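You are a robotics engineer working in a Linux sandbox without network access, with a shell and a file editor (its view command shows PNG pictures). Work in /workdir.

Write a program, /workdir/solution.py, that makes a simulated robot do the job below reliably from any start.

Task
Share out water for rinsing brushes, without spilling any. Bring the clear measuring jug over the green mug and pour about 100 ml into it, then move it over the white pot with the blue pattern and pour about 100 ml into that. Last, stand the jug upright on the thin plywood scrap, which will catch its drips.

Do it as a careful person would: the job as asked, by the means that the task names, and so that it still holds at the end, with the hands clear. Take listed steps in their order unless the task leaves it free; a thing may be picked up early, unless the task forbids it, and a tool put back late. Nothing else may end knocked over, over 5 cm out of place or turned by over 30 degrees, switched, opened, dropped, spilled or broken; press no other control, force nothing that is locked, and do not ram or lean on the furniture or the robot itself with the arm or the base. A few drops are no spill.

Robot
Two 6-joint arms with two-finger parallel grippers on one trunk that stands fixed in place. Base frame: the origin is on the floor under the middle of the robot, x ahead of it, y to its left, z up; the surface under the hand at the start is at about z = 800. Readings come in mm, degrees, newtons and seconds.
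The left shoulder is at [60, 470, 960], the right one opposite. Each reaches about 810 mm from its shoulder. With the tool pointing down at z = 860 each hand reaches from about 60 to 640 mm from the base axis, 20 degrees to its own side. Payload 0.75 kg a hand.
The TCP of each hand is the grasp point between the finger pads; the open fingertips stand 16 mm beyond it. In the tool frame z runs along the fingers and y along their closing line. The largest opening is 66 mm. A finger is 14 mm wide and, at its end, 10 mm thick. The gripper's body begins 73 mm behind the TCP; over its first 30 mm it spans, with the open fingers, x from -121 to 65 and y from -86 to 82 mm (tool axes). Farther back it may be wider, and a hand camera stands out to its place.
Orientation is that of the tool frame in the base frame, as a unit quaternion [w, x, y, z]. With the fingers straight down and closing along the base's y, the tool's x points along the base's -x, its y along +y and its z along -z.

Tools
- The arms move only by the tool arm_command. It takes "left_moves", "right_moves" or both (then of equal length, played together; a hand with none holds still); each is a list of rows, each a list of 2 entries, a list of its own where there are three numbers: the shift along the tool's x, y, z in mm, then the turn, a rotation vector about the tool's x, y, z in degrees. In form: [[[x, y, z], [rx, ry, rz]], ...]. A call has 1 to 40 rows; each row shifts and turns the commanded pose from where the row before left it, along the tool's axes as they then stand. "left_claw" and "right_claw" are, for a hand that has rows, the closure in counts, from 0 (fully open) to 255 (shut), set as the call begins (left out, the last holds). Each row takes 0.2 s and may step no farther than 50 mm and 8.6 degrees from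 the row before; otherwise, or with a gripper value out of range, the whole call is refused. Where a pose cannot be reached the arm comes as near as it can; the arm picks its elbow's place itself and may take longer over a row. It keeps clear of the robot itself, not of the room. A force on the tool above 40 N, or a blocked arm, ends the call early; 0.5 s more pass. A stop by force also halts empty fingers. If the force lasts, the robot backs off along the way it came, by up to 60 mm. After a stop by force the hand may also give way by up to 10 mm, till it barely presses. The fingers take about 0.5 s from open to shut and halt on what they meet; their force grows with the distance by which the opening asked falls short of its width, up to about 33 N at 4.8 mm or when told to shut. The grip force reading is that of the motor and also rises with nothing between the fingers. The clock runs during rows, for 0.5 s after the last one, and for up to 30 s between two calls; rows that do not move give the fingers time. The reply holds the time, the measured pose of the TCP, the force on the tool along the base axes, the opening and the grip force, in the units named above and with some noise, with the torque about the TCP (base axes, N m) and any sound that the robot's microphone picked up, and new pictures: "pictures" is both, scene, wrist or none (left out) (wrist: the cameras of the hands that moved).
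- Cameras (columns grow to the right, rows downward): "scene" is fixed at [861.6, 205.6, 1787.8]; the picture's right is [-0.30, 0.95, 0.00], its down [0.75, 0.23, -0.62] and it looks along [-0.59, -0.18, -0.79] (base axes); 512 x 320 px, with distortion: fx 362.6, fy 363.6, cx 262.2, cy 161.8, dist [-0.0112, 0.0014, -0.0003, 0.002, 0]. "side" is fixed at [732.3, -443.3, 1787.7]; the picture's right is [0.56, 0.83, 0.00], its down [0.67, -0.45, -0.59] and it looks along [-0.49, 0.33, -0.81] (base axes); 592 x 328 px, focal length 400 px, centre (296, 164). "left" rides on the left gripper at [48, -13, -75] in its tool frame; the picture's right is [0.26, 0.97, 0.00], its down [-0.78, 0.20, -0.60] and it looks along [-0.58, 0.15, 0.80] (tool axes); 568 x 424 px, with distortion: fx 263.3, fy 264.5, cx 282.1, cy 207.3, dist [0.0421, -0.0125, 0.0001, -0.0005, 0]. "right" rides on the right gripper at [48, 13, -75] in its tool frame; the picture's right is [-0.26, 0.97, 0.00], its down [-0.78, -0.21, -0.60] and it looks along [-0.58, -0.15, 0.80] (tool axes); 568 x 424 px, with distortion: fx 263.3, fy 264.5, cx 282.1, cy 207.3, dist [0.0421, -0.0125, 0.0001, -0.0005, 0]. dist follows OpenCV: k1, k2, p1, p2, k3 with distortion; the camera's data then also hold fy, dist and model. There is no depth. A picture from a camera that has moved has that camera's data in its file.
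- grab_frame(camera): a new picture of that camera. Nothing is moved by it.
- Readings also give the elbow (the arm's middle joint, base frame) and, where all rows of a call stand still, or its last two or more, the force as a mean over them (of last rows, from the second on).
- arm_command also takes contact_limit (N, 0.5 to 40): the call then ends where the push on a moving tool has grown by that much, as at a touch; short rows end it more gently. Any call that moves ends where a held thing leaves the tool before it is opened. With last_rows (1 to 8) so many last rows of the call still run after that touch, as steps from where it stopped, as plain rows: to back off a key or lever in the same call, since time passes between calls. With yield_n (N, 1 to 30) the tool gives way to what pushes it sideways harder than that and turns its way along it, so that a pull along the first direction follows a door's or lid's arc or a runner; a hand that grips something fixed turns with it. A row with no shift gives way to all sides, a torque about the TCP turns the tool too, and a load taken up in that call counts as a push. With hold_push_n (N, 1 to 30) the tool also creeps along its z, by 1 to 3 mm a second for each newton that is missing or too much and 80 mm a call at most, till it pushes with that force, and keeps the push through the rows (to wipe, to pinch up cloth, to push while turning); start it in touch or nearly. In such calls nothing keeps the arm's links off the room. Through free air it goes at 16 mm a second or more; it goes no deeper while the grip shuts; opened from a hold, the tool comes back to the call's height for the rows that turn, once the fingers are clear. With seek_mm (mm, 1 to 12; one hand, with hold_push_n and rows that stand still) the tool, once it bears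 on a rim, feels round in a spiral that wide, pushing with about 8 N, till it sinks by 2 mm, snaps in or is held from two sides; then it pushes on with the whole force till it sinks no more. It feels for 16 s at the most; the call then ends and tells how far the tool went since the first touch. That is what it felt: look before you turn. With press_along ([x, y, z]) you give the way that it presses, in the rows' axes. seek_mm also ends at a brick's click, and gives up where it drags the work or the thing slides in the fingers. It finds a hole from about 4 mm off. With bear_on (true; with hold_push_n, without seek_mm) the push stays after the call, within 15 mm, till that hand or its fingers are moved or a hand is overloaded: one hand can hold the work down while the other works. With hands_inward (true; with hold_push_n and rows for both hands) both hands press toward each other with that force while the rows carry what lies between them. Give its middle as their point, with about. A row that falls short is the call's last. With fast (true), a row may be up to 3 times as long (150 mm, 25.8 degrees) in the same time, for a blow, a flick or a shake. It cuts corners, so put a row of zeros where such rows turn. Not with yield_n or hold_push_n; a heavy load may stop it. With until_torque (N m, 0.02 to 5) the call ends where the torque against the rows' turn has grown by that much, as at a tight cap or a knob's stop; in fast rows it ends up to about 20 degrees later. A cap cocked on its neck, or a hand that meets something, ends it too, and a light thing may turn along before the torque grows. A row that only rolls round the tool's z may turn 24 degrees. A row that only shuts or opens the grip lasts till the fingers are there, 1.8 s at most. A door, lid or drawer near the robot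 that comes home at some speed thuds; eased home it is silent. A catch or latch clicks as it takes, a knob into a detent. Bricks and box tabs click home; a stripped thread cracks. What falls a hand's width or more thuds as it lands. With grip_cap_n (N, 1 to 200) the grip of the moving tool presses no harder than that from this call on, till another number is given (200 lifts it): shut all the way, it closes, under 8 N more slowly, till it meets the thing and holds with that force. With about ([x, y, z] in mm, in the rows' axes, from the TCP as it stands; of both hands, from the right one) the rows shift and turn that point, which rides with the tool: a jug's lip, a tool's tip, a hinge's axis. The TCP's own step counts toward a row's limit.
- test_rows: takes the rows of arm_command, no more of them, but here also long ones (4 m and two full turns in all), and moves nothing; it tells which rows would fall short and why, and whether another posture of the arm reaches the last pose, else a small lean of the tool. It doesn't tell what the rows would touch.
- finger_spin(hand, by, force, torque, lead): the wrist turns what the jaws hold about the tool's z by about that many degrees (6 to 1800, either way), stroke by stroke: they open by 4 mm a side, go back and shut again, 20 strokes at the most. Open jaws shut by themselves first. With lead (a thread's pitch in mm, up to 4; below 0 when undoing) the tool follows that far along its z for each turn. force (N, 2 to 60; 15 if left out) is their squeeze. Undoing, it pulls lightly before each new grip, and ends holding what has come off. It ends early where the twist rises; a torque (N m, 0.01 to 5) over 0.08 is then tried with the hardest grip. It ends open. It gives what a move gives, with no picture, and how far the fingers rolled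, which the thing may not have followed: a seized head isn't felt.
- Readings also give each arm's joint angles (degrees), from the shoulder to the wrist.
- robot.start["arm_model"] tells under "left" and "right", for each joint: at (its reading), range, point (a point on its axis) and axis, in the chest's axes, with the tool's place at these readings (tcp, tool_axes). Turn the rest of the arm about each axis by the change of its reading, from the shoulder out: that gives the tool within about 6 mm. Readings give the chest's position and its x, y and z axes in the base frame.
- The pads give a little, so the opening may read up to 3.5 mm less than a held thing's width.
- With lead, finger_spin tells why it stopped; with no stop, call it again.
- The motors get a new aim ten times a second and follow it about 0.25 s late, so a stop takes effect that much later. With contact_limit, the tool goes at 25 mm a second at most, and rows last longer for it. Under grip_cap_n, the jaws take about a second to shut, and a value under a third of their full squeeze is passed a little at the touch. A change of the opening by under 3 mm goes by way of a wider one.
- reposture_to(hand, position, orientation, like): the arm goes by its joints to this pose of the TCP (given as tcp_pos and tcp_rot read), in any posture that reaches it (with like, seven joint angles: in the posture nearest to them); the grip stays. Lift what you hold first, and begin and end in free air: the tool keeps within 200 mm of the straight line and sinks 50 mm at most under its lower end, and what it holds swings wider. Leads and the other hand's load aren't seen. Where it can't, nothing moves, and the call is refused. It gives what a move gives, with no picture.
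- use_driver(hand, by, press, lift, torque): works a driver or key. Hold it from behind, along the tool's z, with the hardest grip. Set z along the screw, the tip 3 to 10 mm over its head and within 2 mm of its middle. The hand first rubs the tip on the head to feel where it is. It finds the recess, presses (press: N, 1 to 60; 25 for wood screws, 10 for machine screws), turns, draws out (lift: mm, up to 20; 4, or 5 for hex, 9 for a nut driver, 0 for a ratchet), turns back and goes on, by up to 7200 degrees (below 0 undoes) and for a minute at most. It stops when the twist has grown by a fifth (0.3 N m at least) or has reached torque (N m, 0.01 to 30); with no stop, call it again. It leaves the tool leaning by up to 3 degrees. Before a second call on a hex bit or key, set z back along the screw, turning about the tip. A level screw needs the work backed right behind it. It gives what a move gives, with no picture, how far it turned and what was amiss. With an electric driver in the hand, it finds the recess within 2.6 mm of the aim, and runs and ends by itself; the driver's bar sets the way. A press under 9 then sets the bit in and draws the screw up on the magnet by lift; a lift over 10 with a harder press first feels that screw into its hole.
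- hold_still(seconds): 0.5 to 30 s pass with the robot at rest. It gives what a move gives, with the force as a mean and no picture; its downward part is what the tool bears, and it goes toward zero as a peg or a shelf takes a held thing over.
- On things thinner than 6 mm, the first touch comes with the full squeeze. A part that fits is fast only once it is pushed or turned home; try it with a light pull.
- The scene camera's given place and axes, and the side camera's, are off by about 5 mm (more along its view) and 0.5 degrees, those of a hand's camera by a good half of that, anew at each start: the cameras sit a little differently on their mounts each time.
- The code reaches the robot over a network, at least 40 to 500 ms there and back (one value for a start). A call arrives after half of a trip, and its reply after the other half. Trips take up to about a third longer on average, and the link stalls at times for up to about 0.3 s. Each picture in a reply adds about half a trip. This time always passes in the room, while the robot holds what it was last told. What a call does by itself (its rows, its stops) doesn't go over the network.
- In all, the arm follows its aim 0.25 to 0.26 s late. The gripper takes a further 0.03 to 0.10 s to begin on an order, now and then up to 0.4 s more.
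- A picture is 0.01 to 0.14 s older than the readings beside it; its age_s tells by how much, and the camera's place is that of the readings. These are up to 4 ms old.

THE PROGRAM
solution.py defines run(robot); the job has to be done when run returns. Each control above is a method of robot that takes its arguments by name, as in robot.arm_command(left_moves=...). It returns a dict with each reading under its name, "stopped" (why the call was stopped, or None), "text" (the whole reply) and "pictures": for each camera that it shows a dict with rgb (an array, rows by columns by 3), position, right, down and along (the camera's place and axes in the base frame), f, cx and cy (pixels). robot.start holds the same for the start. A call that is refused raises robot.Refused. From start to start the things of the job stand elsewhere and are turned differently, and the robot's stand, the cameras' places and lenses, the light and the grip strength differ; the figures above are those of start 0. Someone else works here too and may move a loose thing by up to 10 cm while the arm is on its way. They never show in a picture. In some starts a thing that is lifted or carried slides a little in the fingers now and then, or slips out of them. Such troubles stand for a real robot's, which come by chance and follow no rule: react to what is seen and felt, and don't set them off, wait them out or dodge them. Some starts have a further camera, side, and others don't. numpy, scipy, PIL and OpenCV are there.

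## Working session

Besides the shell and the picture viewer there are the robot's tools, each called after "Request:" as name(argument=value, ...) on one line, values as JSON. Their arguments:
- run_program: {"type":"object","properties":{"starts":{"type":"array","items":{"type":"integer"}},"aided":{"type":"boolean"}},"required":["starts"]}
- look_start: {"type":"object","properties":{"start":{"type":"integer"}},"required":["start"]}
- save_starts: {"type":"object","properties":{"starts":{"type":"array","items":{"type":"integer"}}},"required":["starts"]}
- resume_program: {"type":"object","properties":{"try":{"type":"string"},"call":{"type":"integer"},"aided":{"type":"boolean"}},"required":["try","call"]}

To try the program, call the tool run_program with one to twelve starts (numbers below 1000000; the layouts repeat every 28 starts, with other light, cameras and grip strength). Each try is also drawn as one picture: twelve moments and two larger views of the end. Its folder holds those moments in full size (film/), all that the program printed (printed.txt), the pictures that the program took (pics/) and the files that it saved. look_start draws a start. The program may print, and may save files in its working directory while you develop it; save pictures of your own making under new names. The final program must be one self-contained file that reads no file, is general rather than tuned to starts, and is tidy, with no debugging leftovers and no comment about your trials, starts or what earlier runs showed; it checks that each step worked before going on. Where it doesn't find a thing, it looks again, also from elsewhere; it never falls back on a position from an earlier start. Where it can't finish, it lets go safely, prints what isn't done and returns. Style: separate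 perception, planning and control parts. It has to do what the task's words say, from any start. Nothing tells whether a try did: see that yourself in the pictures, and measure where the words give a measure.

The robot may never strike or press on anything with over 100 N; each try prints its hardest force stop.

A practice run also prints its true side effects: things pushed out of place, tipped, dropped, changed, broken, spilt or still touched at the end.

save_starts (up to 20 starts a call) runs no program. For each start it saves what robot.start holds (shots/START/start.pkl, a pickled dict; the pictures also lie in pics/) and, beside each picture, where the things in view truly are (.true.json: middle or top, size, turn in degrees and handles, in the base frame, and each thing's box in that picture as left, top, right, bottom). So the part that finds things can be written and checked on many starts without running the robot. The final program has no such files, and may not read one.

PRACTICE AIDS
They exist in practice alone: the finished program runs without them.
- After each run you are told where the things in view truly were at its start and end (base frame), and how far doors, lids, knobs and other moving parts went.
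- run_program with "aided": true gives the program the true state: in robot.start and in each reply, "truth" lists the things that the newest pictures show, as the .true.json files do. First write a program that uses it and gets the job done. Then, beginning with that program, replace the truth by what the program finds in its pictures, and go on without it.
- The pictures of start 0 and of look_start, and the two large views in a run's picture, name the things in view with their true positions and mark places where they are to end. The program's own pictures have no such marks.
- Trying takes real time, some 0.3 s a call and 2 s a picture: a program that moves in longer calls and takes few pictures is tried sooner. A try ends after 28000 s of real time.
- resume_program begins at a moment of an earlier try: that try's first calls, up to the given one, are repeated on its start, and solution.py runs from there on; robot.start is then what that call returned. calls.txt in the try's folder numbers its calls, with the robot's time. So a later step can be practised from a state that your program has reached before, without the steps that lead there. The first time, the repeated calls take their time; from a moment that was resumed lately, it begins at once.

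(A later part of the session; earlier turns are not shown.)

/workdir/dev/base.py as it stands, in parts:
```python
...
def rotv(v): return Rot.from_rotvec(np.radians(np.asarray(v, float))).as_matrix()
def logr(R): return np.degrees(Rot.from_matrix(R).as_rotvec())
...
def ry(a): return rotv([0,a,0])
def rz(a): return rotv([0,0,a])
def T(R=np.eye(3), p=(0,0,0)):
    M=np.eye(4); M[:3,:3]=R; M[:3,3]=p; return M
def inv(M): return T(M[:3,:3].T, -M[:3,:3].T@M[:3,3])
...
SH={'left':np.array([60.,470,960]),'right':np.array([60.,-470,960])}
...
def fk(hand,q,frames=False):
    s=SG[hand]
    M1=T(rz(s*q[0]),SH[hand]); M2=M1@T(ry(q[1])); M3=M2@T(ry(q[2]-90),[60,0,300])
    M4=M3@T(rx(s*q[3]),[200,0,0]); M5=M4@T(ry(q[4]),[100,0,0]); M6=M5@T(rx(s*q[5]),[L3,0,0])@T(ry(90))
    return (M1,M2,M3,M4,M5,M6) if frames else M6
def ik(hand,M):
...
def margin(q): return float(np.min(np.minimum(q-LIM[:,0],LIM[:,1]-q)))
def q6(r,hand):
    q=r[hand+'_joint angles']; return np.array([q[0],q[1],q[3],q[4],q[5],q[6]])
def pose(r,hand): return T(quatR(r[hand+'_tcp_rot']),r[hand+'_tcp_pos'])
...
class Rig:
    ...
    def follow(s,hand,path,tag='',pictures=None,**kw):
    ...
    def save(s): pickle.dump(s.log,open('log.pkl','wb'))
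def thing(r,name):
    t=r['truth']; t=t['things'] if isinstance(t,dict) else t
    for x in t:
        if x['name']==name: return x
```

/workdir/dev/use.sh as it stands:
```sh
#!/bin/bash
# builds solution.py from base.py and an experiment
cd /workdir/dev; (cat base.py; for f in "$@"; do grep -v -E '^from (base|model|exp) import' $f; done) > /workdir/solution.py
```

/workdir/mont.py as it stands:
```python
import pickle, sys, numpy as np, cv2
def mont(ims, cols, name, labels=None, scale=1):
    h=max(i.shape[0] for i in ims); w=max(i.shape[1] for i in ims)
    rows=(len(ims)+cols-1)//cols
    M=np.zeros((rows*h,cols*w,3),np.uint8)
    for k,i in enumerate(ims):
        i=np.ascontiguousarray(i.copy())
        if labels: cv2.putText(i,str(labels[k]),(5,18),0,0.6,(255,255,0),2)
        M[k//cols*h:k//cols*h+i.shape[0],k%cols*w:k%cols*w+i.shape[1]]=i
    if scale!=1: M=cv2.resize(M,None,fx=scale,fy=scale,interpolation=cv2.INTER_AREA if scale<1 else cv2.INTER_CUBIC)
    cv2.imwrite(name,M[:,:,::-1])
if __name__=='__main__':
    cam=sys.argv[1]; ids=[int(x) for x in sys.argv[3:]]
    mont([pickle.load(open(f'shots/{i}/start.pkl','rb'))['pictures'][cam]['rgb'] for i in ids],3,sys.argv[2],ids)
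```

```bash
cd /workdir; ls runs/* runs/003_start9/pics; head -c 5000 runs/003_start9/printed.txt; cat runs/003_start9/calls.txt | cut -c1-200
```

```text
runs/003_start9:
calls.txt
film
film.png
log.pkl
pics
printed.txt
solution.py

runs/003_start9/pics:
000_left.json
000_left.png
000_right.json
000_right.png
000_scene.json
000_scene.png
000_side.json
000_side.png
004_right.json
004_right.png
005_right.json
005_right.png
007_right.json
007_right.png
008_right.json
008_right.png
009_right.json
009_right.png
011_right.json
011_right.png
012_right.json
012_right.png
014_right.json
014_right.png
016_right.json
016_right.png
017_right.json
017_right.png
[{'name': 'measuring jug', 'centre': [338.0, -114.0, 872.0], 'size': [173.0, 120.0, 145.0], 'yaw': -151.0, 'tilt': 0, 'foot_top_z': [800.0, 945.0], 'handles': [[268.0, -153.0, 880.0]]}, {'name': 'mug', 'centre': [419.0, 63.0, 847.0], 'size': [116.0, 78.0, 95.0], 'yaw': 172.0, 'tilt': 0, 'foot_top_z': [800.0, 895.0], 'handles': [[366.0, 71.0, 855.0]]}, {'name': 'flower pot', 'centre': [504.0, -359.0, 863.0], 'size': [164.0, 160.0, 125.0], 'yaw': -104.0, 'tilt': 0, 'foot_top_z': [800.0, 925.0]}, {'name': 'plywood scrap', 'centre': [387.0, 242.0, 803.0], 'size': [175.0, 118.0, 6.0], 'yaw': 152.0, 'tilt': 0, 'foot_top_z': [800.0, 806.0]}]
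still          t=1.4 cmd [ 260.3 -128.9 1131.7] err [0.3 0.  0. ] rot [0. 0. 0.] q [ 59.6  10.   63.3   0.  107.3  59.5] F [0.5, -2.0, 0.2] w 65.8 gf 0.0
still          t=2.9 cmd [ 260.3 -128.9 1131.7] err [0.3 0.  0.1] rot [-0.  -0.1  0. ] q [ 59.6  10.   63.3   0.  107.3  59.5] F [-1.3, -1.5, -1.0] w 65.8 gf 0.1
still          t=4.4 cmd [ 260.3 -128.9 1131.7] err [0.3 0.1 0.1] rot [-0.  -0.1  0. ] q [ 59.6  10.   63.3   0.  107.3  59.5] F [-0.2, -2.2, -0.7] w 65.8 gf 0.2
t: 4.4
left_tcp_pos: [279.8, 78.9, 1130.0]
left_tcp_rot: [-0.003, 0.002, 1.0, 0.005]
left_contact_force: [3.1, -7.1, 6.7]
left_mean force: [3.83, -7.59, 6.9]
left_moment: [0.29, 0.04, 0.08]
left_grip_width: 65.9
left_grip_force: 0.1
left_joint angles: [60.7, 23.9, 0.0, 42.6, 0.0, 114.2, 60.4]
left_elbow: [147.9, 316.6, 1207.8]
right_tcp_pos: [260.6, -128.8, 1131.8]
right_tcp_rot: [-0.002, 0.0, 1.0, -0.004]
right_contact_force: [-0.2, -2.2, -0.7]
right_mean force: [-0.27, -1.35, -0.85]
right_moment: [0.06, 0.06, 0.05]
right_grip_width: 65.8
right_grip_force: 0.2
right_joint angles: [59.6, 10.0, 0.0, 63.3, 0.0, 107.3, 59.5]
right_elbow: [117.5, -375.9, 1244.0]
right joints allow a turn about the tool's z of: [110.0, -230.0]
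chest position: [0.1, 0.2, 960.1]
chest axes: [[1.0, 0.0, 0.0], [0.0, 1.0, 0.0], [0.0, 0.0, 1.0]]
['stopped', 'text', 't', 'left_tcp_pos', 'left_tcp_rot', 'left_contact_force', 'left_mean force', 'left_moment', 'left_grip_width', 'left_grip_force', 'left_joint angles', 'left_elbow', 'right_tcp_pos', 'right_tcp_rot', 'right_contact_force', 'right_mean force', 'right_moment', 'right_grip_width', 'right_grip_force', 'right_joint angles', 'right_elbow', "right joints allow a turn about the tool's z of", 'chest position', 'chest axes', 'truth', 'pictures']
['stopped', 'text', 'taken', 'truth', 'pictures']
taken
45 126 None
look           t=7.1 cmd [ 316.1  -99.1 1068. ] err [-29.2 -15.9  33.5] rot [ -6.9 -17.   21.7] q [ 54.4  28.4  42.9   7.8 125.6  36. ] F [-17.8, -21.8, -15.0] w 65.8 gf 0.1
45 100 [55. 13. 81.  2. 96. 10.]
look           t=9.6 cmd [ 276.7 -144.9 1022.2] err [-24.1   7.4   7.7] rot [  3.6 -15.6  22.3] q [63.8  3.3 92.1 -7.6 82.5 41.5] F [9.4, 16.5, 5.3] w 65.8 gf 0.1
45 80 [ 59.  -6. 109.  -3.  67.  15.]
look           t=11.8 cmd [ 249.9 -171.7 1000. ] err [-24.8  20.5   0.3] rot [ 11.4 -16.2  19.9] q [ 75.7  -7.7 114.7 -27.5  62.   62.8] F [4.0, 15.3, 1.7] w 65.8 gf 0.0
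45 65 [ 63. -18. 124. -10.  50.  22.]
look           t=14.0 cmd [ 235.5 -186.1 1000. ] err [-27.3  26.5  -4. ] rot [ 16.  -16.6  16.3] q [ 85.9 -12.1 126.3 -48.1  57.7  85.5] F [1.0, 14.8, 1.3] w 65.8 gf 0.0
0 80 [ 70.   9.  90. -10.  77.  71.]
look           t=17.3 cmd [ 235.   -92.5 1000. ] err [ 2.9 16.7 15.9] rot [ -3.3 -17.1  22.1] q [ 77.7   9.5  90.6 -27.6  75.4 106. ] F [-2.9, -16.2, -6.7] w 65.8 gf 0.0
-30 80 [ 69.  24.  69. -10.  89.  99.]
look           t=19.9 cmd [ 259.5  -43.9 1000. ] err [13.1  5.  30.4] rot [-10.3 -11.1  23.1] q [ 73.5  21.5  69.4 -24.1  86.8 126.9] F [-9.0, -23.4, -9.4] w 65.8 gf 0.1
90 80 [ 40.  -3. 106.   8.  71. -52.]
look           t=25.3 cmd [ 316.5 -217.  1000. ] err [-48.4  -0.6  11.6] rot [20.2 -6.4 18.1] q [ 56.8 -18.9 122.4 -12.7  54.9  -7.8] F [6.0, 12.9, 3.1] w 65.8 gf 0.2
120 80 [ 35.   8.  92.  10.  80. -87.]
look           t=28.0 cmd [ 370.9 -214.  1000. ] err [-56.3 -24.9  29.5] rot [21.8  2.  18. ] q [ 42.6 -15.9 115.4  -0.8  59.1 -57.1] F [-9.2, -7.5, -7.5] w 65.8 gf 0.0
90 65 [ 30. -10. 116.  24.  63. -69.]
look           t=30.8 cmd [ 316.5 -237.5 1000. ] err [-54.6  -0.4   9. ] rot [23.9 -6.5 12.1] q [ 50.2 -30.8 136.3  -3.1  37.3 -20.1] F [10.0, 8.8, 3.6] w 65.8 gf 0.1
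t: 30.8
left_tcp_pos: [281.0, 79.5, 1130.2]
left_tcp_rot: [-0.003, -0.001, 1.0, 0.004]
left_contact_force: [1.0, -0.3, 0.7]
left_mean force: [0.83, -1.2, 0.8]
left_moment: [0.1, -0.01, 0.04]
left_grip_width: 65.9
left_grip_force: 0.0
left_joint angles: [60.5, 23.9, 0.0, 42.7, 0.0, 114.1, 60.5]
left_elbow: [148.2, 318.9, 1210.1]
right_tcp_pos: [261.9, -237.9, 1009.0]
right_tcp_rot: [0.314, -0.558, 0.766, 0.061]
right_contact_force: [10.0, 8.8, 3.6]
right_mean force: [9.5, 8.79, 4.23]
right_moment: [-0.31, 0.32, 0.01]
right_grip_width: 65.8
right_grip_force: 0.1
right_joint angles: [50.2, -30.8, 0.0, 136.3, -3.1, 37.3, -20.1]
right_elbow: [-3.4, -549.5, 1248.2]
right joints allow a turn about t1 1.4 s arm_command
2 2.9 s arm_command
3 4.4 s arm_command
4 4.8 s grab_frame
5 7.1 s arm_command
6 9.6 s arm_command
7 11.8 s arm_command
8 14.0 s arm_command
9 17.3 s arm_command
10 19.9 s arm_command
11 25.3 s arm_command
12 28.0 s arm_command
13 30.8 s arm_command
```

```bash
cd /workdir/dev; cp ../mont.py .; cat > showlog.py <<'E'
import pickle, sys
from mont import mont
log=pickle.load(open(f'/workdir/runs/{sys.argv[1]}/log.pkl','rb'))
cam=sys.argv[2].split(','); cols=int(sys.argv[3]); sel=[int(x) for x in sys.argv[4:]]
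ims=[];lab=[]
for k,(tag,cmd,r) in enumerate(log):
    for c in cam:
        if c in r.get('pictures',{}) and (not sel or k in sel):
            ims.append(r['pictures'][c]['rgb']); lab.append(f'{k} {tag}')
print(lab)
mont(ims,cols,'/workdir/tmp/a.png',lab)
E
python3 showlog.py 003_start9 right 3 5 6 7 8 9 10 11 12 13
```

```text
['5 look', '6 look', '7 look', '8 look', '9 look', '10 look', '11 look', '12 look', '13 look']
```

View /workdir/tmp/a.png

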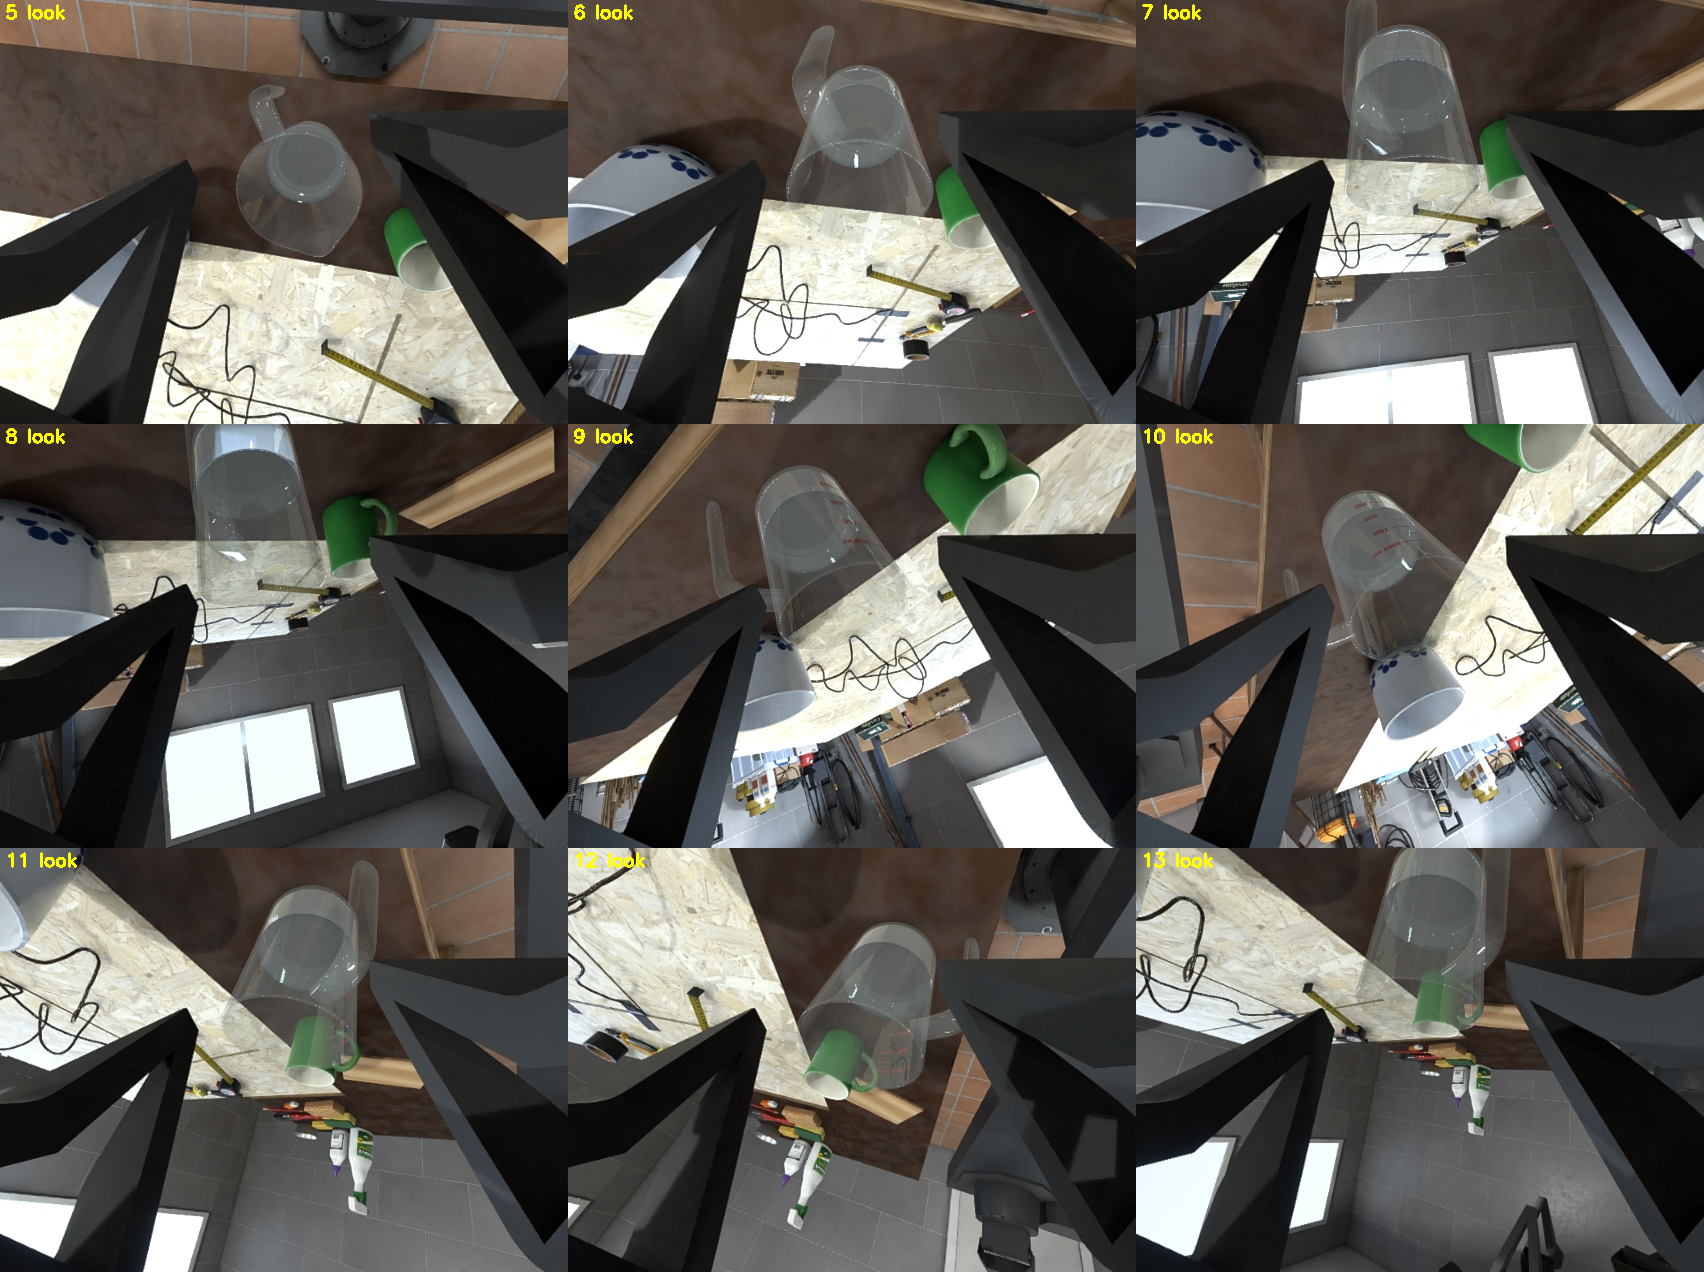

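```bash
cd /workdir/dev; cat >> base.py <<'E'
def _cam(s):
    r=np.array([0.2565*s,0.9665,0.0]); a=np.array([-0.577,0.153*s,0.802]); r/=np.linalg.norm(r); a-=r*(a@r); a/=np.linalg.norm(a)
    return T(np.array([r,np.cross(a,r),a]).T,[48.3,-12.8*s,-74.6])
CAM={'left':_cam(1),'right':_cam(-1)}
def look_poses(hand,target,az,pitch,dist,px=(0,-0.25)):
    "all reachable tool poses whose camera sees target along (az,pitch) at picture offset px"
    d=rz(az)@ry(pitch)@np.array([1.,0,0]); pos=np.array(target,float)-d*dist
    v=np.array([px[0],px[1],1.]); v/=np.linalg.norm(v)
    R0=Rot.align_vectors([d],[v])[0].as_matrix(); out=[]
    for roll in range(0,360,10):
        M=T(rotv(d*roll)@R0,pos)@inv(CAM[hand])
        for q in ik(hand,M):
            if margin(q)>6 and q[2]>28 and q[4]>15: out.append((M,q))
    return out
HULL=np.array([[x,y,z,1] for x in(-121,65) for y in(-86,86) for z in(-73,-130)]+[[0,y,16,1] for y in(-43,43)],float)
def lowest(M): return (HULL@M.T)[:,2].min()
def jpath(hand,q0,q1,mm=40,deg=7.5):
    n=2
    while True:
        P=[fk(hand,q0+(q1-q0)*k/n) for k in range(n+1)]
        if all(np.linalg.norm(a[:3,3]-b[:3,3])<mm and np.linalg.norm(logr(a[:3,:3].T@b[:3,:3]))<deg for a,b in zip(P,P[1:])): return P[1:]
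        n=int(n*1.2)+1
def cmdq(g,hand):
    q=q6(g.last,hand); return min(ik(hand,g.cmd[hand]),key=lambda s:np.abs(s-q).sum())
def jgo(g,hand,q,tag='',still=2,**kw):
    P=jpath(hand,cmdq(g,hand),np.array(q,float)); return g.follow(hand,P+[P[-1]]*still,tag,**kw)
def axis_of(t,off):
    return np.array(t['centre'][:2])-off*np.array([math.cos(math.radians(t['yaw'])),math.sin(math.radians(t['yaw']))])
E
cat > e2.py <<'E'
from base import *
def run(robot):
    g=Rig(robot)
    j=thing(robot.start,'measuring jug'); c=axis_of(j,14)
    jgo(g,'left',[0,-30,95,0,100,0],'park',pictures='scene')
    for H in ('right','left'):
      for az,pitch,dist in [(60,85,260),(60,60,260),(30,45,260),(0,45,280),(-40,45,260),(-90,45,260),(-90,70,260),(180,70,260),(180,45,260),(150,45,260),(120,45,260),(90,45,260),(90,30,280),(60,30,280)]:
        if H=='left': az=-az
        q0=cmdq(g,H)
        c2=[(M,q) for M,q in look_poses(H,[c[0],c[1],860],az,pitch,dist) if lowest(M)>975 and min(lowest(P) for P in jpath(H,q0,q))>965]
        if not c2: print('none',az,pitch); continue
        M,q=min(c2,key=lambda m:np.abs(m[1]-q0).sum()+abs(m[1][3]))
        jgo(g,H,q,f'look{az},{pitch}',pictures='wrist')
      jgo(g,H,[0,-30,95,0,100,0],'park',pictures='both')
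    g.save()
E
./use.sh e2.py; python3 - <<'E'
import sys; sys.path.insert(0,'/workdir/dev')
from base import *
s=pickle.load(open(f'/workdir/shots/3/start.pkl','rb'))
for h in SH:
    p=s['pictures'][h]; C=T(np.array([p['right'],p['down'],p['along']]).T,p['position'])
    print(np.round(inv(CAM[h])@inv(pose(s,h))@C,3))
E
```

```text
[[ 1.000e+00 -3.000e-03  1.000e-03  3.250e-01]
 [ 3.000e-03  1.000e+00 -1.000e-03  5.500e-02]
 [-1.000e-03  1.000e-03  1.000e+00  1.079e+00]
 [ 0.000e+00  0.000e+00  0.000e+00  1.000e+00]]
[[ 1.    -0.003  0.    -0.01 ]
 [ 0.003  1.    -0.001 -0.028]
 [-0.     0.001  1.    -0.041]
 [ 0.     0.     0.     1.   ]]
```

Request:
run_program(starts=[18], aided=true)

```text
start 18: the program ran to its end; ended at 65 s after 17 calls; force stops 0; side effects: none; picture: runs/004_start18/film.png
truly, at the start (base frame, mm): measuring jug middle [370.0, -92.0, 872.0], turned -82.0 degrees; mug middle [486.0, 133.0, 847.0], turned 161.0 degrees; flower pot middle [338.0, -432.0, 863.0], turned 71.0 degrees; plywood scrap middle [322.0, 118.0, 803.0], turned -80.0 degrees
truly, at the end (base frame, mm): measuring jug middle [370.0, -92.0, 872.0], turned -82.0 degrees; mug middle [486.0, 133.0, 847.0], turned 161.0 degrees; flower pot middle [338.0, -432.0, 863.0], turned 71.0 degrees; plywood scrap middle [322.0, 118.0, 803.0], turned -80.0 degrees
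truly, parts that move: measuring tape hook slides from 0 (shut) to 50 (open) mm: 50 at the start, 50 to 50 on the way, 50 at the end; measuring tape slides from 0 (shut) to 50 (open) mm: 50 at the start, 50 to 50 on the way, 50 at the end; spray bottle trigger turns from 0 (shut) to 20 (open) degrees: -0 at the start, -0 to -0 on the way, -0 at the end
.5, 3.9] w 66.0 gf 0.0
look30,45      t=12.0 cmd [ 274.  -133.7  993.9] err [ 0.2  0.5 -5.9] rot [ 0.3  1.3 -0.3] q [ 62.9  -2.1 109.1 -13.1  55.3  26.7] F [7.6, 13.0, 3.1] w 66.0 gf 0.1
look0,45       t=14.8 cmd [ 243.7  -85.  1007. ] err [ 0.3 -3.1 -0.1] rot [ 0.  -0.2 -0.5] q [ 73.7   2.9 100.5 -23.   62.6  86.2] F [-3.0, -15.1, -5.3] w 66.0 gf 0.0
look-40,45     t=17.2 cmd [281.9 -10.4 993.6] err [-0.8 -1.5  0.2] rot [-0.3 -0.2 -0.5] q [ 73.   34.3  55.2 -22.9  94.9 106.3] F [-7.6, -24.7, -7.6] w 66.0 gf 0.0
none -90 45
look-90,70     t=20.6 cmd [ 365.   -35.5 1027.4] err [-0.1  1.  -0.3] rot [-0.1 -0.3 -0.3] q [ 55.8  35.8  43.1  -2.1  97.2 139.6] F [0.3, 0.7, 3.0] w 66.0 gf 0.2
look180,70     t=23.2 cmd [ 421.2  -94.5 1023.6] err [  2.1   1.8 -15.4] rot [ 1.1 -1.3  0.6] q [ 37.3  32.3  56.   23.7  89.5 136.8] F [22.6, 16.7, 6.6] w 66.0 gf 0.0
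none 180 45
none 150 45
look120,45     t=31.0 cmd [ 424.6 -171.7  993.8] err [  2.    1.4 -11.1] rot [-1.6 -0.4  0.5] q [  29.9   26.    71.2   22.6   87.8 -100.5] F [20.5, 11.7, 3.4] w 66.0 gf 0.0
look90,45      t=33.4 cmd [ 371.1 -187.6  993.7] err [ 2.4  1.3 -7.7] rot [-1.   0.3  0.3] q [ 32.2   8.   97.2  23.   68.5 -71.4] F [15.6, 8.3, 3.2] w 66.0 gf 0.2
none 90 30
none 60 30
park           t=38.2 cmd [ 285.6 -470.  1183.6] err [ 2.6 -0.1 -5.6] rot [-1.   1.3 -0.2] q [ -1.1 -29.1  95.3   1.3 100.1  -1.2] F [0.1, 0.8, -11.0] w 66.0 gf 0.1
look-60,85     t=44.1 cmd [ 362.   -47.8 1030. ] err [0.4 3.1 4.7] rot [ 0.  -0.   0.1] q [ 54.7  35.7  45.8  15.1  76.2 123.9] F [-13.4, 19.2, -5.2] w 66.0 gf 0.1
look-60,60     t=49.5 cmd [ 340.7   -7.8 1015.4] err [  0.5  -2.7 -14.2] rot [-0.6  1.4 -0.6] q [54.1 35.6 50.4 15.9 84.8 16.9] F [8.2, -13.7, -0.5] w 66.0 gf 0.1
look-30,45     t=51.7 cmd [274.1 -22.3 993.8] err [  1.1   0.9 -12.9] rot [-0.5  1.4  0.2] q [ 71.1  24.9  72.7 -14.   66.1  34. ] F [7.6, -20.3, 2.3] w 66.0 gf 0.1
look0,45       t=54.9 cmd [ 242.2  -67.7 1005.6] err [0.2 2.  3.2] rot [ 0.2  0.1 -0. ] q [ 78.9  29.2  62.8 -23.9  69.8 100.2] F [-3.1, 19.2, -5.1] w 66.0 gf 0.0
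none 40 45
none 90 45
none 90 70
none -180 70
none -180 45
none -150 45
none -120 45
look-90,45     t=59.9 cmd [371.1  31.3 993.7] err [  0.8  -1.  -13.2] rot [ 1.   0.8 -0.5] q [ 48.1  28.   68.1  19.1  71.5 -52.2] F [7.5, -9.7, -1.9] w 66.0 gf 0.1
none -90 30
none -60 30
park           t=64.7 cmd [ 285.6  470.  1183.6] err [ 2.1  2.6 -2.5] rot [1.3 0.1 0.2] q [ -2.4 -29.6  95.3   2.   99.6  -2.3] F [9.5, -1.2, 7.1] w 66.0 gf 0.0
```

```bash
cd /workdir/dev; cut -c1-170 ../runs/004_start18/printed.txt | head -5; python3 showlog.py 004_start18 right,left 3 2 3 4 5 6 7 8 9 10 12 13 14
```

```text
park           t=4.0 cmd [ 285.6  470.  1183.6] err [ 2.6  2.6 -2.3] rot [ 1.3  0.7 -0.2] q [ -2.2 -29.1  94.7   1.9 100.3  -1.7] F [8.3, -1.8, 10.8] w 66.0 gf 0.0
look60,85      t=6.8 cmd [ 376.8  -97.4 1031.5] err [-3.1 -2.7  1.4] rot [ 0.4  0.1 -0.3] q [ 41.1  30.3  54.1  21.8 101.4  49.3] F [-18.0, -15.4, -6.8] w 66.0 gf 0.1
look60,60      t=9.8 cmd [ 340.7 -148.6 1015.4] err [ 1.2  1.7 -8.7] rot [0.1 1.6 0.8] q [40.4 10.1 89.5 19.  76.  -0.1] F [13.4, 11.5, 3.9] w 66.0 gf 0.0
look30,45      t=12.0 cmd [ 274.  -133.7  993.9] err [ 0.2  0.5 -5.9] rot [ 0.3  1.3 -0.3] q [ 62.9  -2.1 109.1 -13.1  55.3  26.7] F [7.6, 13.0, 3.1] w 66.0 gf 0.1
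look0,45       t=14.8 cmd [ 243.7  -85.  1007. ] err [ 0.3 -3.1 -0.1] rot [ 0.  -0.2 -0.5] q [ 73.7   2.9 100.5 -23.   62.6  86.2] F [-3.0, -15.1, -5.3] w 66.0 gf 0.0
['2 look60,85', '3 look60,60', '4 look30,45', '5 look0,45', '6 look-40,45', '7 look-90,70', '8 look180,70', '9 look120,45', '10 look90,45', '12 look-60,85', '13 look-60,60', '14 look-30,45']
```

View /workdir/tmp/a.png

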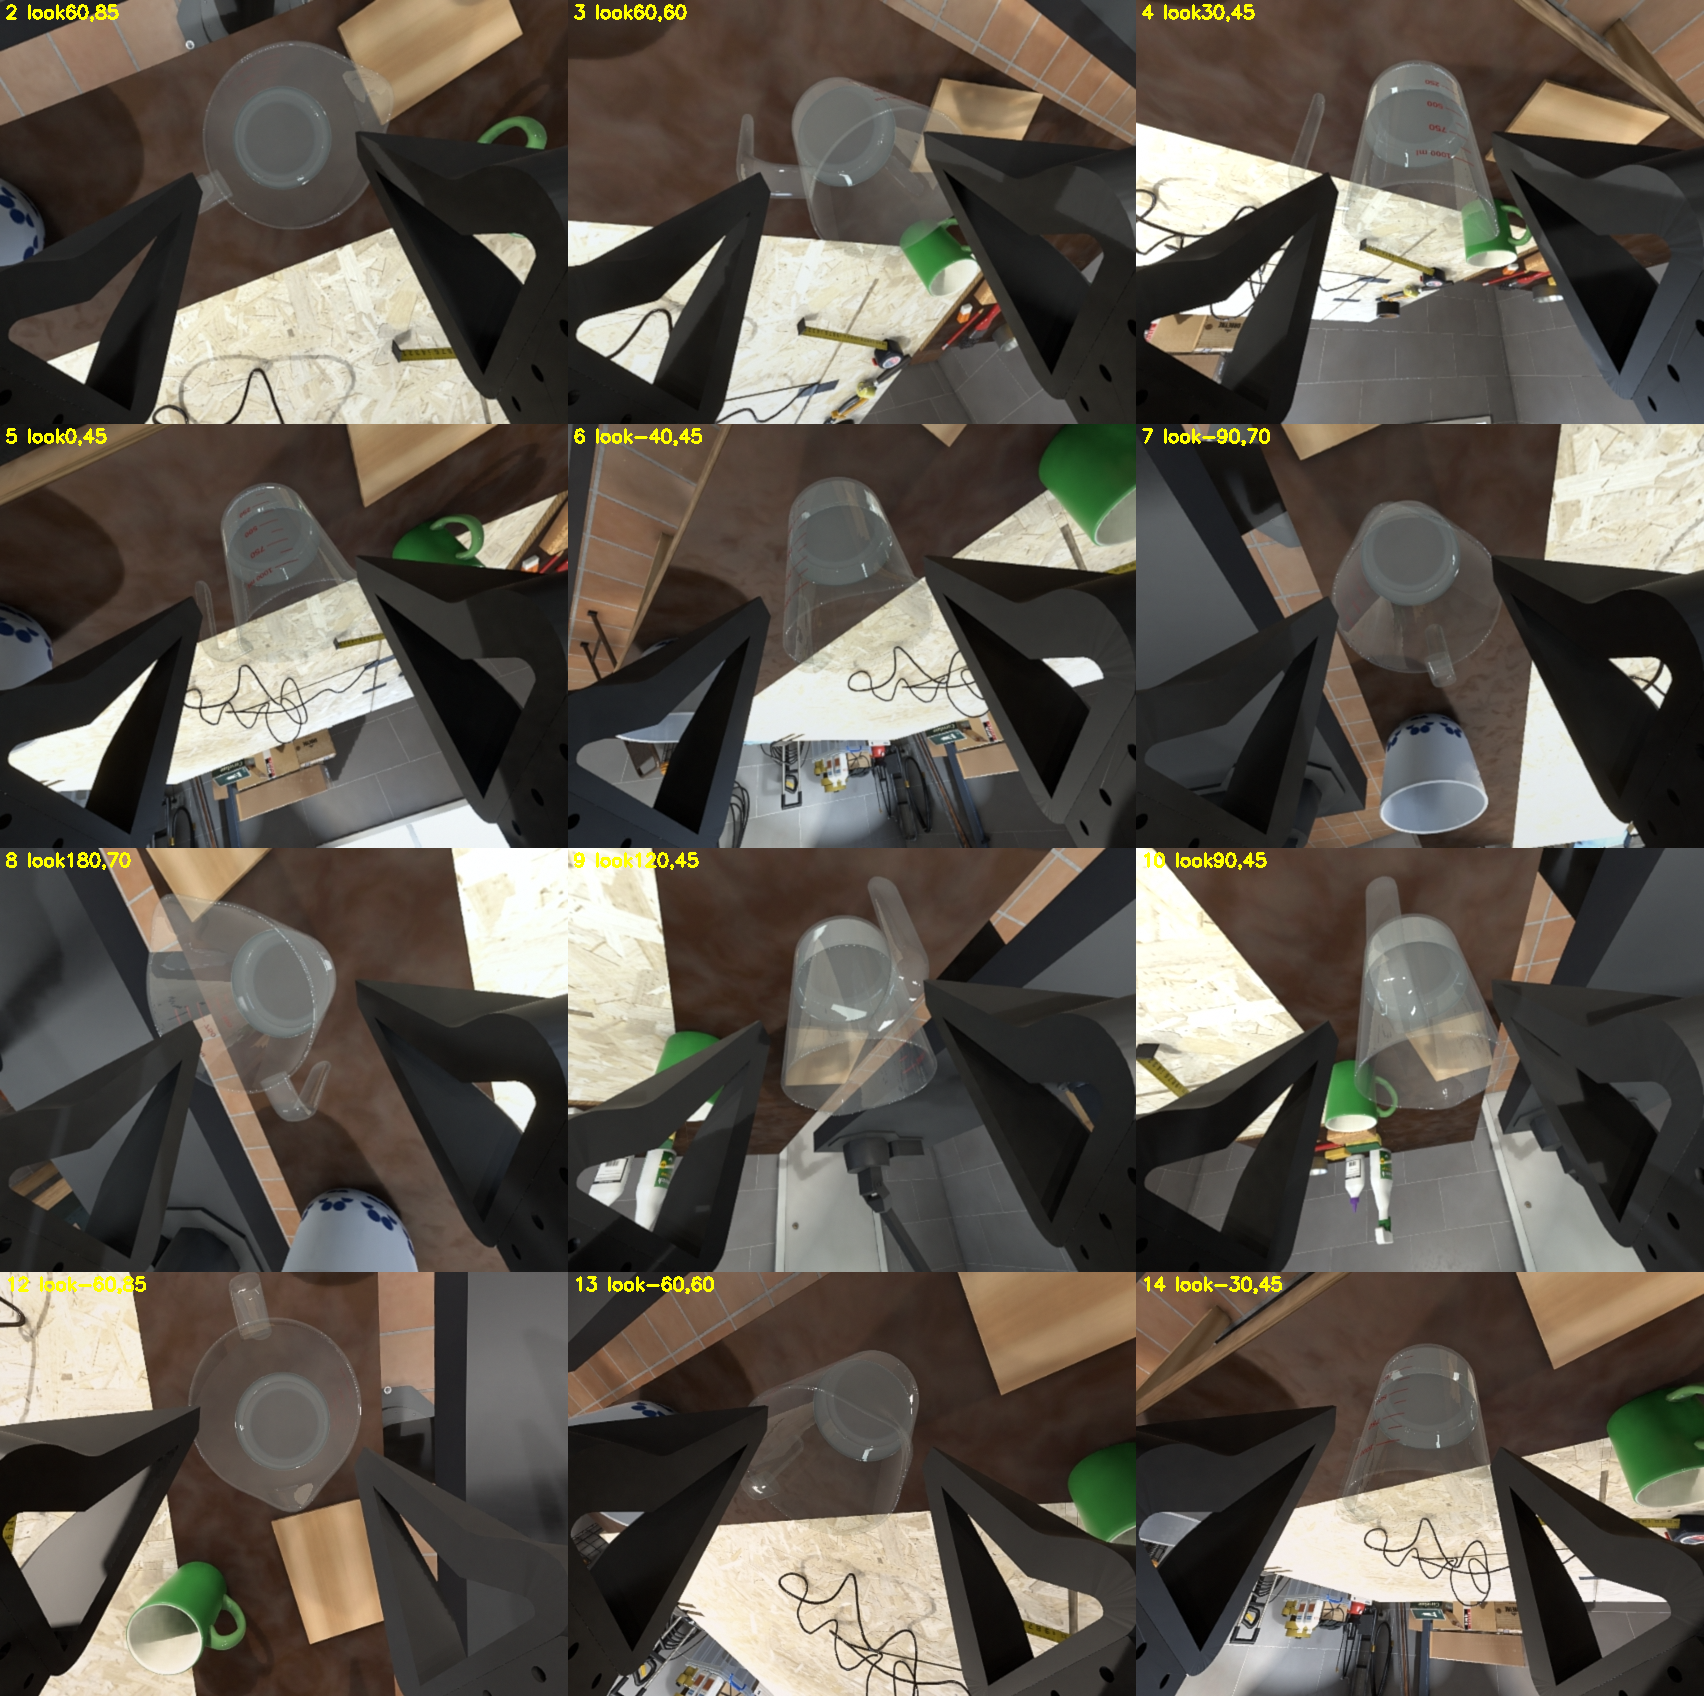

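```bash
cd /workdir/dev; python3 - <<'E'
import pickle, numpy as np, cv2
from mont import mont
log=pickle.load(open('/workdir/runs/004_start18/log.pkl','rb'))
ims=[]
for k,c,x,y in [(12,'left',275,120),(4,'right',260,150),(3,'right',270,150),(9,'right',295,145),(8,'right',245,160),(10,'right',290,145)]:
    im=log[k][2]['pictures'][c]['rgb']; s=2.2
    M=np.array([[s,0,280-s*x],[0,s,280-s*y]])
    im=cv2.warpAffine(im,M,(560,560),flags=cv2.INTER_CUBIC)
    ims.append((255*np.clip(im/170.,0,1)**0.9).astype(np.uint8))
mont(ims,3,'/workdir/tmp/a.png')
E
```

```text
(no output)
```

View /workdir/tmp/a.png

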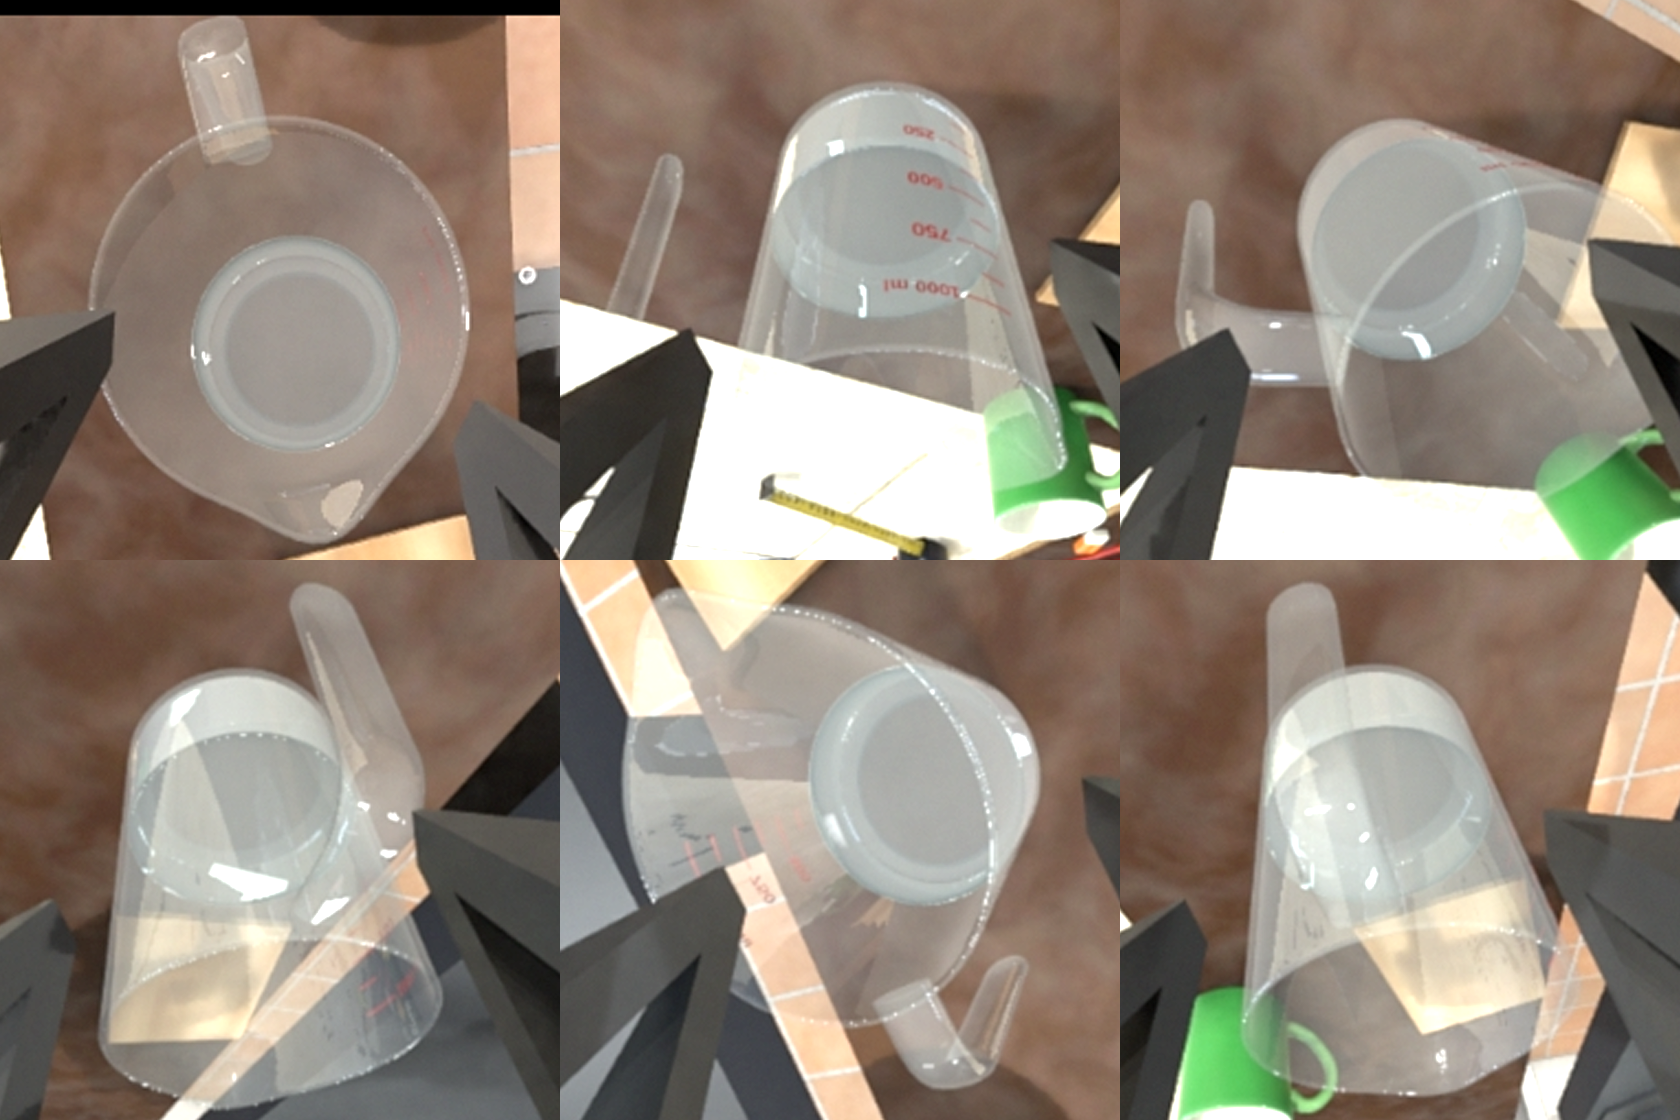

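```bash
cd /workdir/dev; cat > geo0.py <<'E'
from base import *
from scipy.optimize import least_squares
from scipy.ndimage import map_coordinates, gaussian_filter
from mont import mont
class Cam:
    def __init__(s,p):
        s.rgb=p['rgb']; R=np.array([p['right'],p['down'],p['along']]).T; u,_,v=np.linalg.svd(R)
        s.M=T(u@v,p['position']); s.f=np.array([p['f'],p.get('fy',p['f'])]); s.c=np.array([p['cx'],p['cy']]); s.d=np.array(p.get('dist',np.zeros(5)),float)
    def proj(s,P,M=None):
        M=s.M if M is None else M
        X=(P-M[:3,3])@M[:3,:3]; x=X[...,0]/X[...,2]; y=X[...,1]/X[...,2]; r=np.minimum(x*x+y*y,3); k1,k2,p1,p2,k3=s.d
        k=1+r*(k1+r*(k2+r*k3))
        return np.stack([x*k+2*p1*x*y+p2*(r+2*x*x),y*k+p1*(r+2*y*y)+2*p2*x*y],-1)*s.f+s.c
def ring(r,z,a):
    return np.stack([r*np.cos(a),r*np.sin(a),z+0*a],-1), np.stack([-np.sin(a),np.cos(a),0*a],-1)
def revolve(prof,eye,n=14):
    "silhouette of a surface of revolution; prof rows (r,z)"
    P=[];D=[]
    d=math.hypot(eye[0],eye[1]); a0=math.atan2(eye[1],eye[0])
    for (r0,z0),(r1,z1) in zip(prof,prof[1:]):
        k=(r1-r0)/(z1-z0); c=(r0+k*(eye[2]-z0))/d
        if abs(c)>0.98: c=np.nan
        for sg in(-1,1):
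            a=a0+sg*np.arccos(c); t=(np.arange(n)+.5)/n
            p,_=ring(r0+(r1-r0)*t,z0+(z1-z0)*t,np.full(n,a)); P.append(p); D.append(np.tile([k*np.cos(a),k*np.sin(a),1],(n,1)))
    return np.vstack(P),np.vstack(D)
def base_arc(r,z,rho,k,eye,a):
    "silhouette of rounded foot: torus with tube radius rho centred (r,z)"
    c,t=ring(r,z,a); e=np.stack([np.cos(a),np.sin(a),0*a],-1); v=eye-c
    vr=(v*e).sum(1); vz=v[:,2]; L=np.hypot(vr,vz); b=np.arctan2(vz,vr)-np.arccos(rho/L)
    ok=(b<-k)&(b>-np.pi/2)
    p=c+rho*(e*np.cos(b)[:,None]+np.array([0,0,1])*np.sin(b)[:,None]); p[~ok]=np.nan
    return p,t
G0=dict(R1=60,R0=50,rho=6,S=13,sw=0.33,hw=39,rw=51.5,hx=94,hb=124,hr=14,hend=42,hs=0,hy=11,ht=5,hby=11,hbt=6)
def jug(g,eye):
    out=[]
    a=np.linspace(-np.pi,np.pi,60,endpoint=False)+.02
    f=lambda a:ring(g['R1']-.8+g['S']*np.exp(-(a/g['sw'])**2),144.3,a)[0]
    p=f(a); t=f(a+1e-3)-p; t/=np.linalg.norm(t,axis=1)[:,None]
    nrm=np.cross(t,eye-p); nrm/=np.linalg.norm(nrm,axis=1)[:,None]
    er=np.stack([np.cos(a),np.sin(a),0*a],-1); k=(g['R1']-g['R0'])/145
    facing=((er-[0,0,k])*(eye-p)).sum(1)>0
    p=p+0.8*nrm; q=p.copy(); q[facing]=np.nan
    out.append(('rimfar',q,t))
    p,t=revolve([(g['R0']+k*10,10),(g['R0']+k*135,135)],eye); p[(p[:,0]>0)&(np.abs(p[:,1])<0.75*p[:,0])&(p[:,2]>80)]=np.nan
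    out.append(('side',p,t))
    a=np.linspace(-np.pi,np.pi,48,endpoint=False)
    out.append(('foot',)+base_arc(g['R0']+k*g['rho']-g['rho'],g['rho'],g['rho'],k,eye,a))
    out.append(('water',)+ring(g['rw'],g['hw'],a))
    # handle
    u=np.linspace(0,1,4); b=np.linspace(0,np.pi/2,5)[1:-1]; w=np.linspace(0,1,9)
    x0=-(g['hx']-g['hr']); z0=g['hb']-g['hr']
    X=np.r_[-64+(x0+64)*u, x0-g['hr']*np.sin(b), -g['hx']+g['hs']*w]; Z=np.r_[g['hb']+0*u, z0+g['hr']*np.cos(b), z0+(g['hend']+6-z0)*w]
    c=np.stack([X,0*X,Z],-1); t=np.gradient(c,axis=0); t/=np.linalg.norm(t,axis=1)[:,None]; n=np.cross(t,[0,1,0])
    A=np.r_[g['hby']+0*u,(g['hby']+g['hy'])/2+0*b,g['hy']+0*w]; B=np.r_[g['hbt']+0*u,(g['hbt']+g['ht'])/2+0*b,g['ht']+0*w]
    m=np.cross(t,eye-c); m/=np.linalg.norm(m,axis=1)[:,None]; my=m[:,1]; mn=(m*n).sum(1); h=np.hypot(A*my,B*mn)
    off=(A*A*my/h)[:,None]*np.array([0,1,0])+(B*B*mn/h)[:,None]*n
    out.append(('handle',np.vstack([c+off,c-off]),np.vstack([t,-t])))
    return out
def overlay(cam,M,parts,name=None,s=2.2,ctr=None,hits=None):
    ctr=cam.proj(np.array([-10,0,80.]),M) if ctr is None else ctr
    A=np.array([[s,0,280-s*ctr[0]],[0,s,280-s*ctr[1]]])
    im=cv2.warpAffine(cam.rgb,A,(560,560),flags=cv2.INTER_CUBIC); im=(255*np.clip(im/200.,0,1)**0.8).astype(np.uint8)
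    for nm,p,t in parts:
        for u in cam.proj(p[np.isfinite(p).all(1)],M)@A[:,:2].T+A[:,2]: cv2.circle(im,(int(u[0]*8),int(u[1]*8)),10,(255,0,0),-1,cv2.LINE_AA,3)
    return im
if __name__=='__main__':
    log=pickle.load(open('/workdir/runs/004_start18/log.pkl','rb'))
    j=thing(log[0][2],'measuring jug'); J=T(rz(j['yaw']+180),[*axis_of(j,14),800])
    ims=[]
    for k,c in [(12,'left'),(4,'right'),(3,'right'),(9,'right'),(8,'right'),(10,'right')]:
        cam=Cam(log[k][2]['pictures'][c]); M=inv(J)@cam.M
        ims.append(overlay(cam,M,jug(G0,M[:3,3])))
    mont(ims,3,'/workdir/tmp/a.png',scale=0.8)
    im=log[12][2]['pictures']['left']['rgb'].astype(float)
    for nm,(x,y) in dict(table=(175,60),injug=(225,80),water=(280,150),wring=(243,150)).items(): print(nm,im[y-2:y+3,x-2:x+3].mean((0,1)).round(),im[y-2:y+3,x-2:x+3].std((0,1)).round(1))
E
python3 geo0.py
```

```text
table [84. 60. 44.] [0.8 0.7 0.7]
injug [78. 63. 55.] [3.3 2.5 2.1]
water [103.  97.  93.] [0.8 0.6 0.6]
wring [111. 109. 103.] [2.4 2.6 2.8]
```

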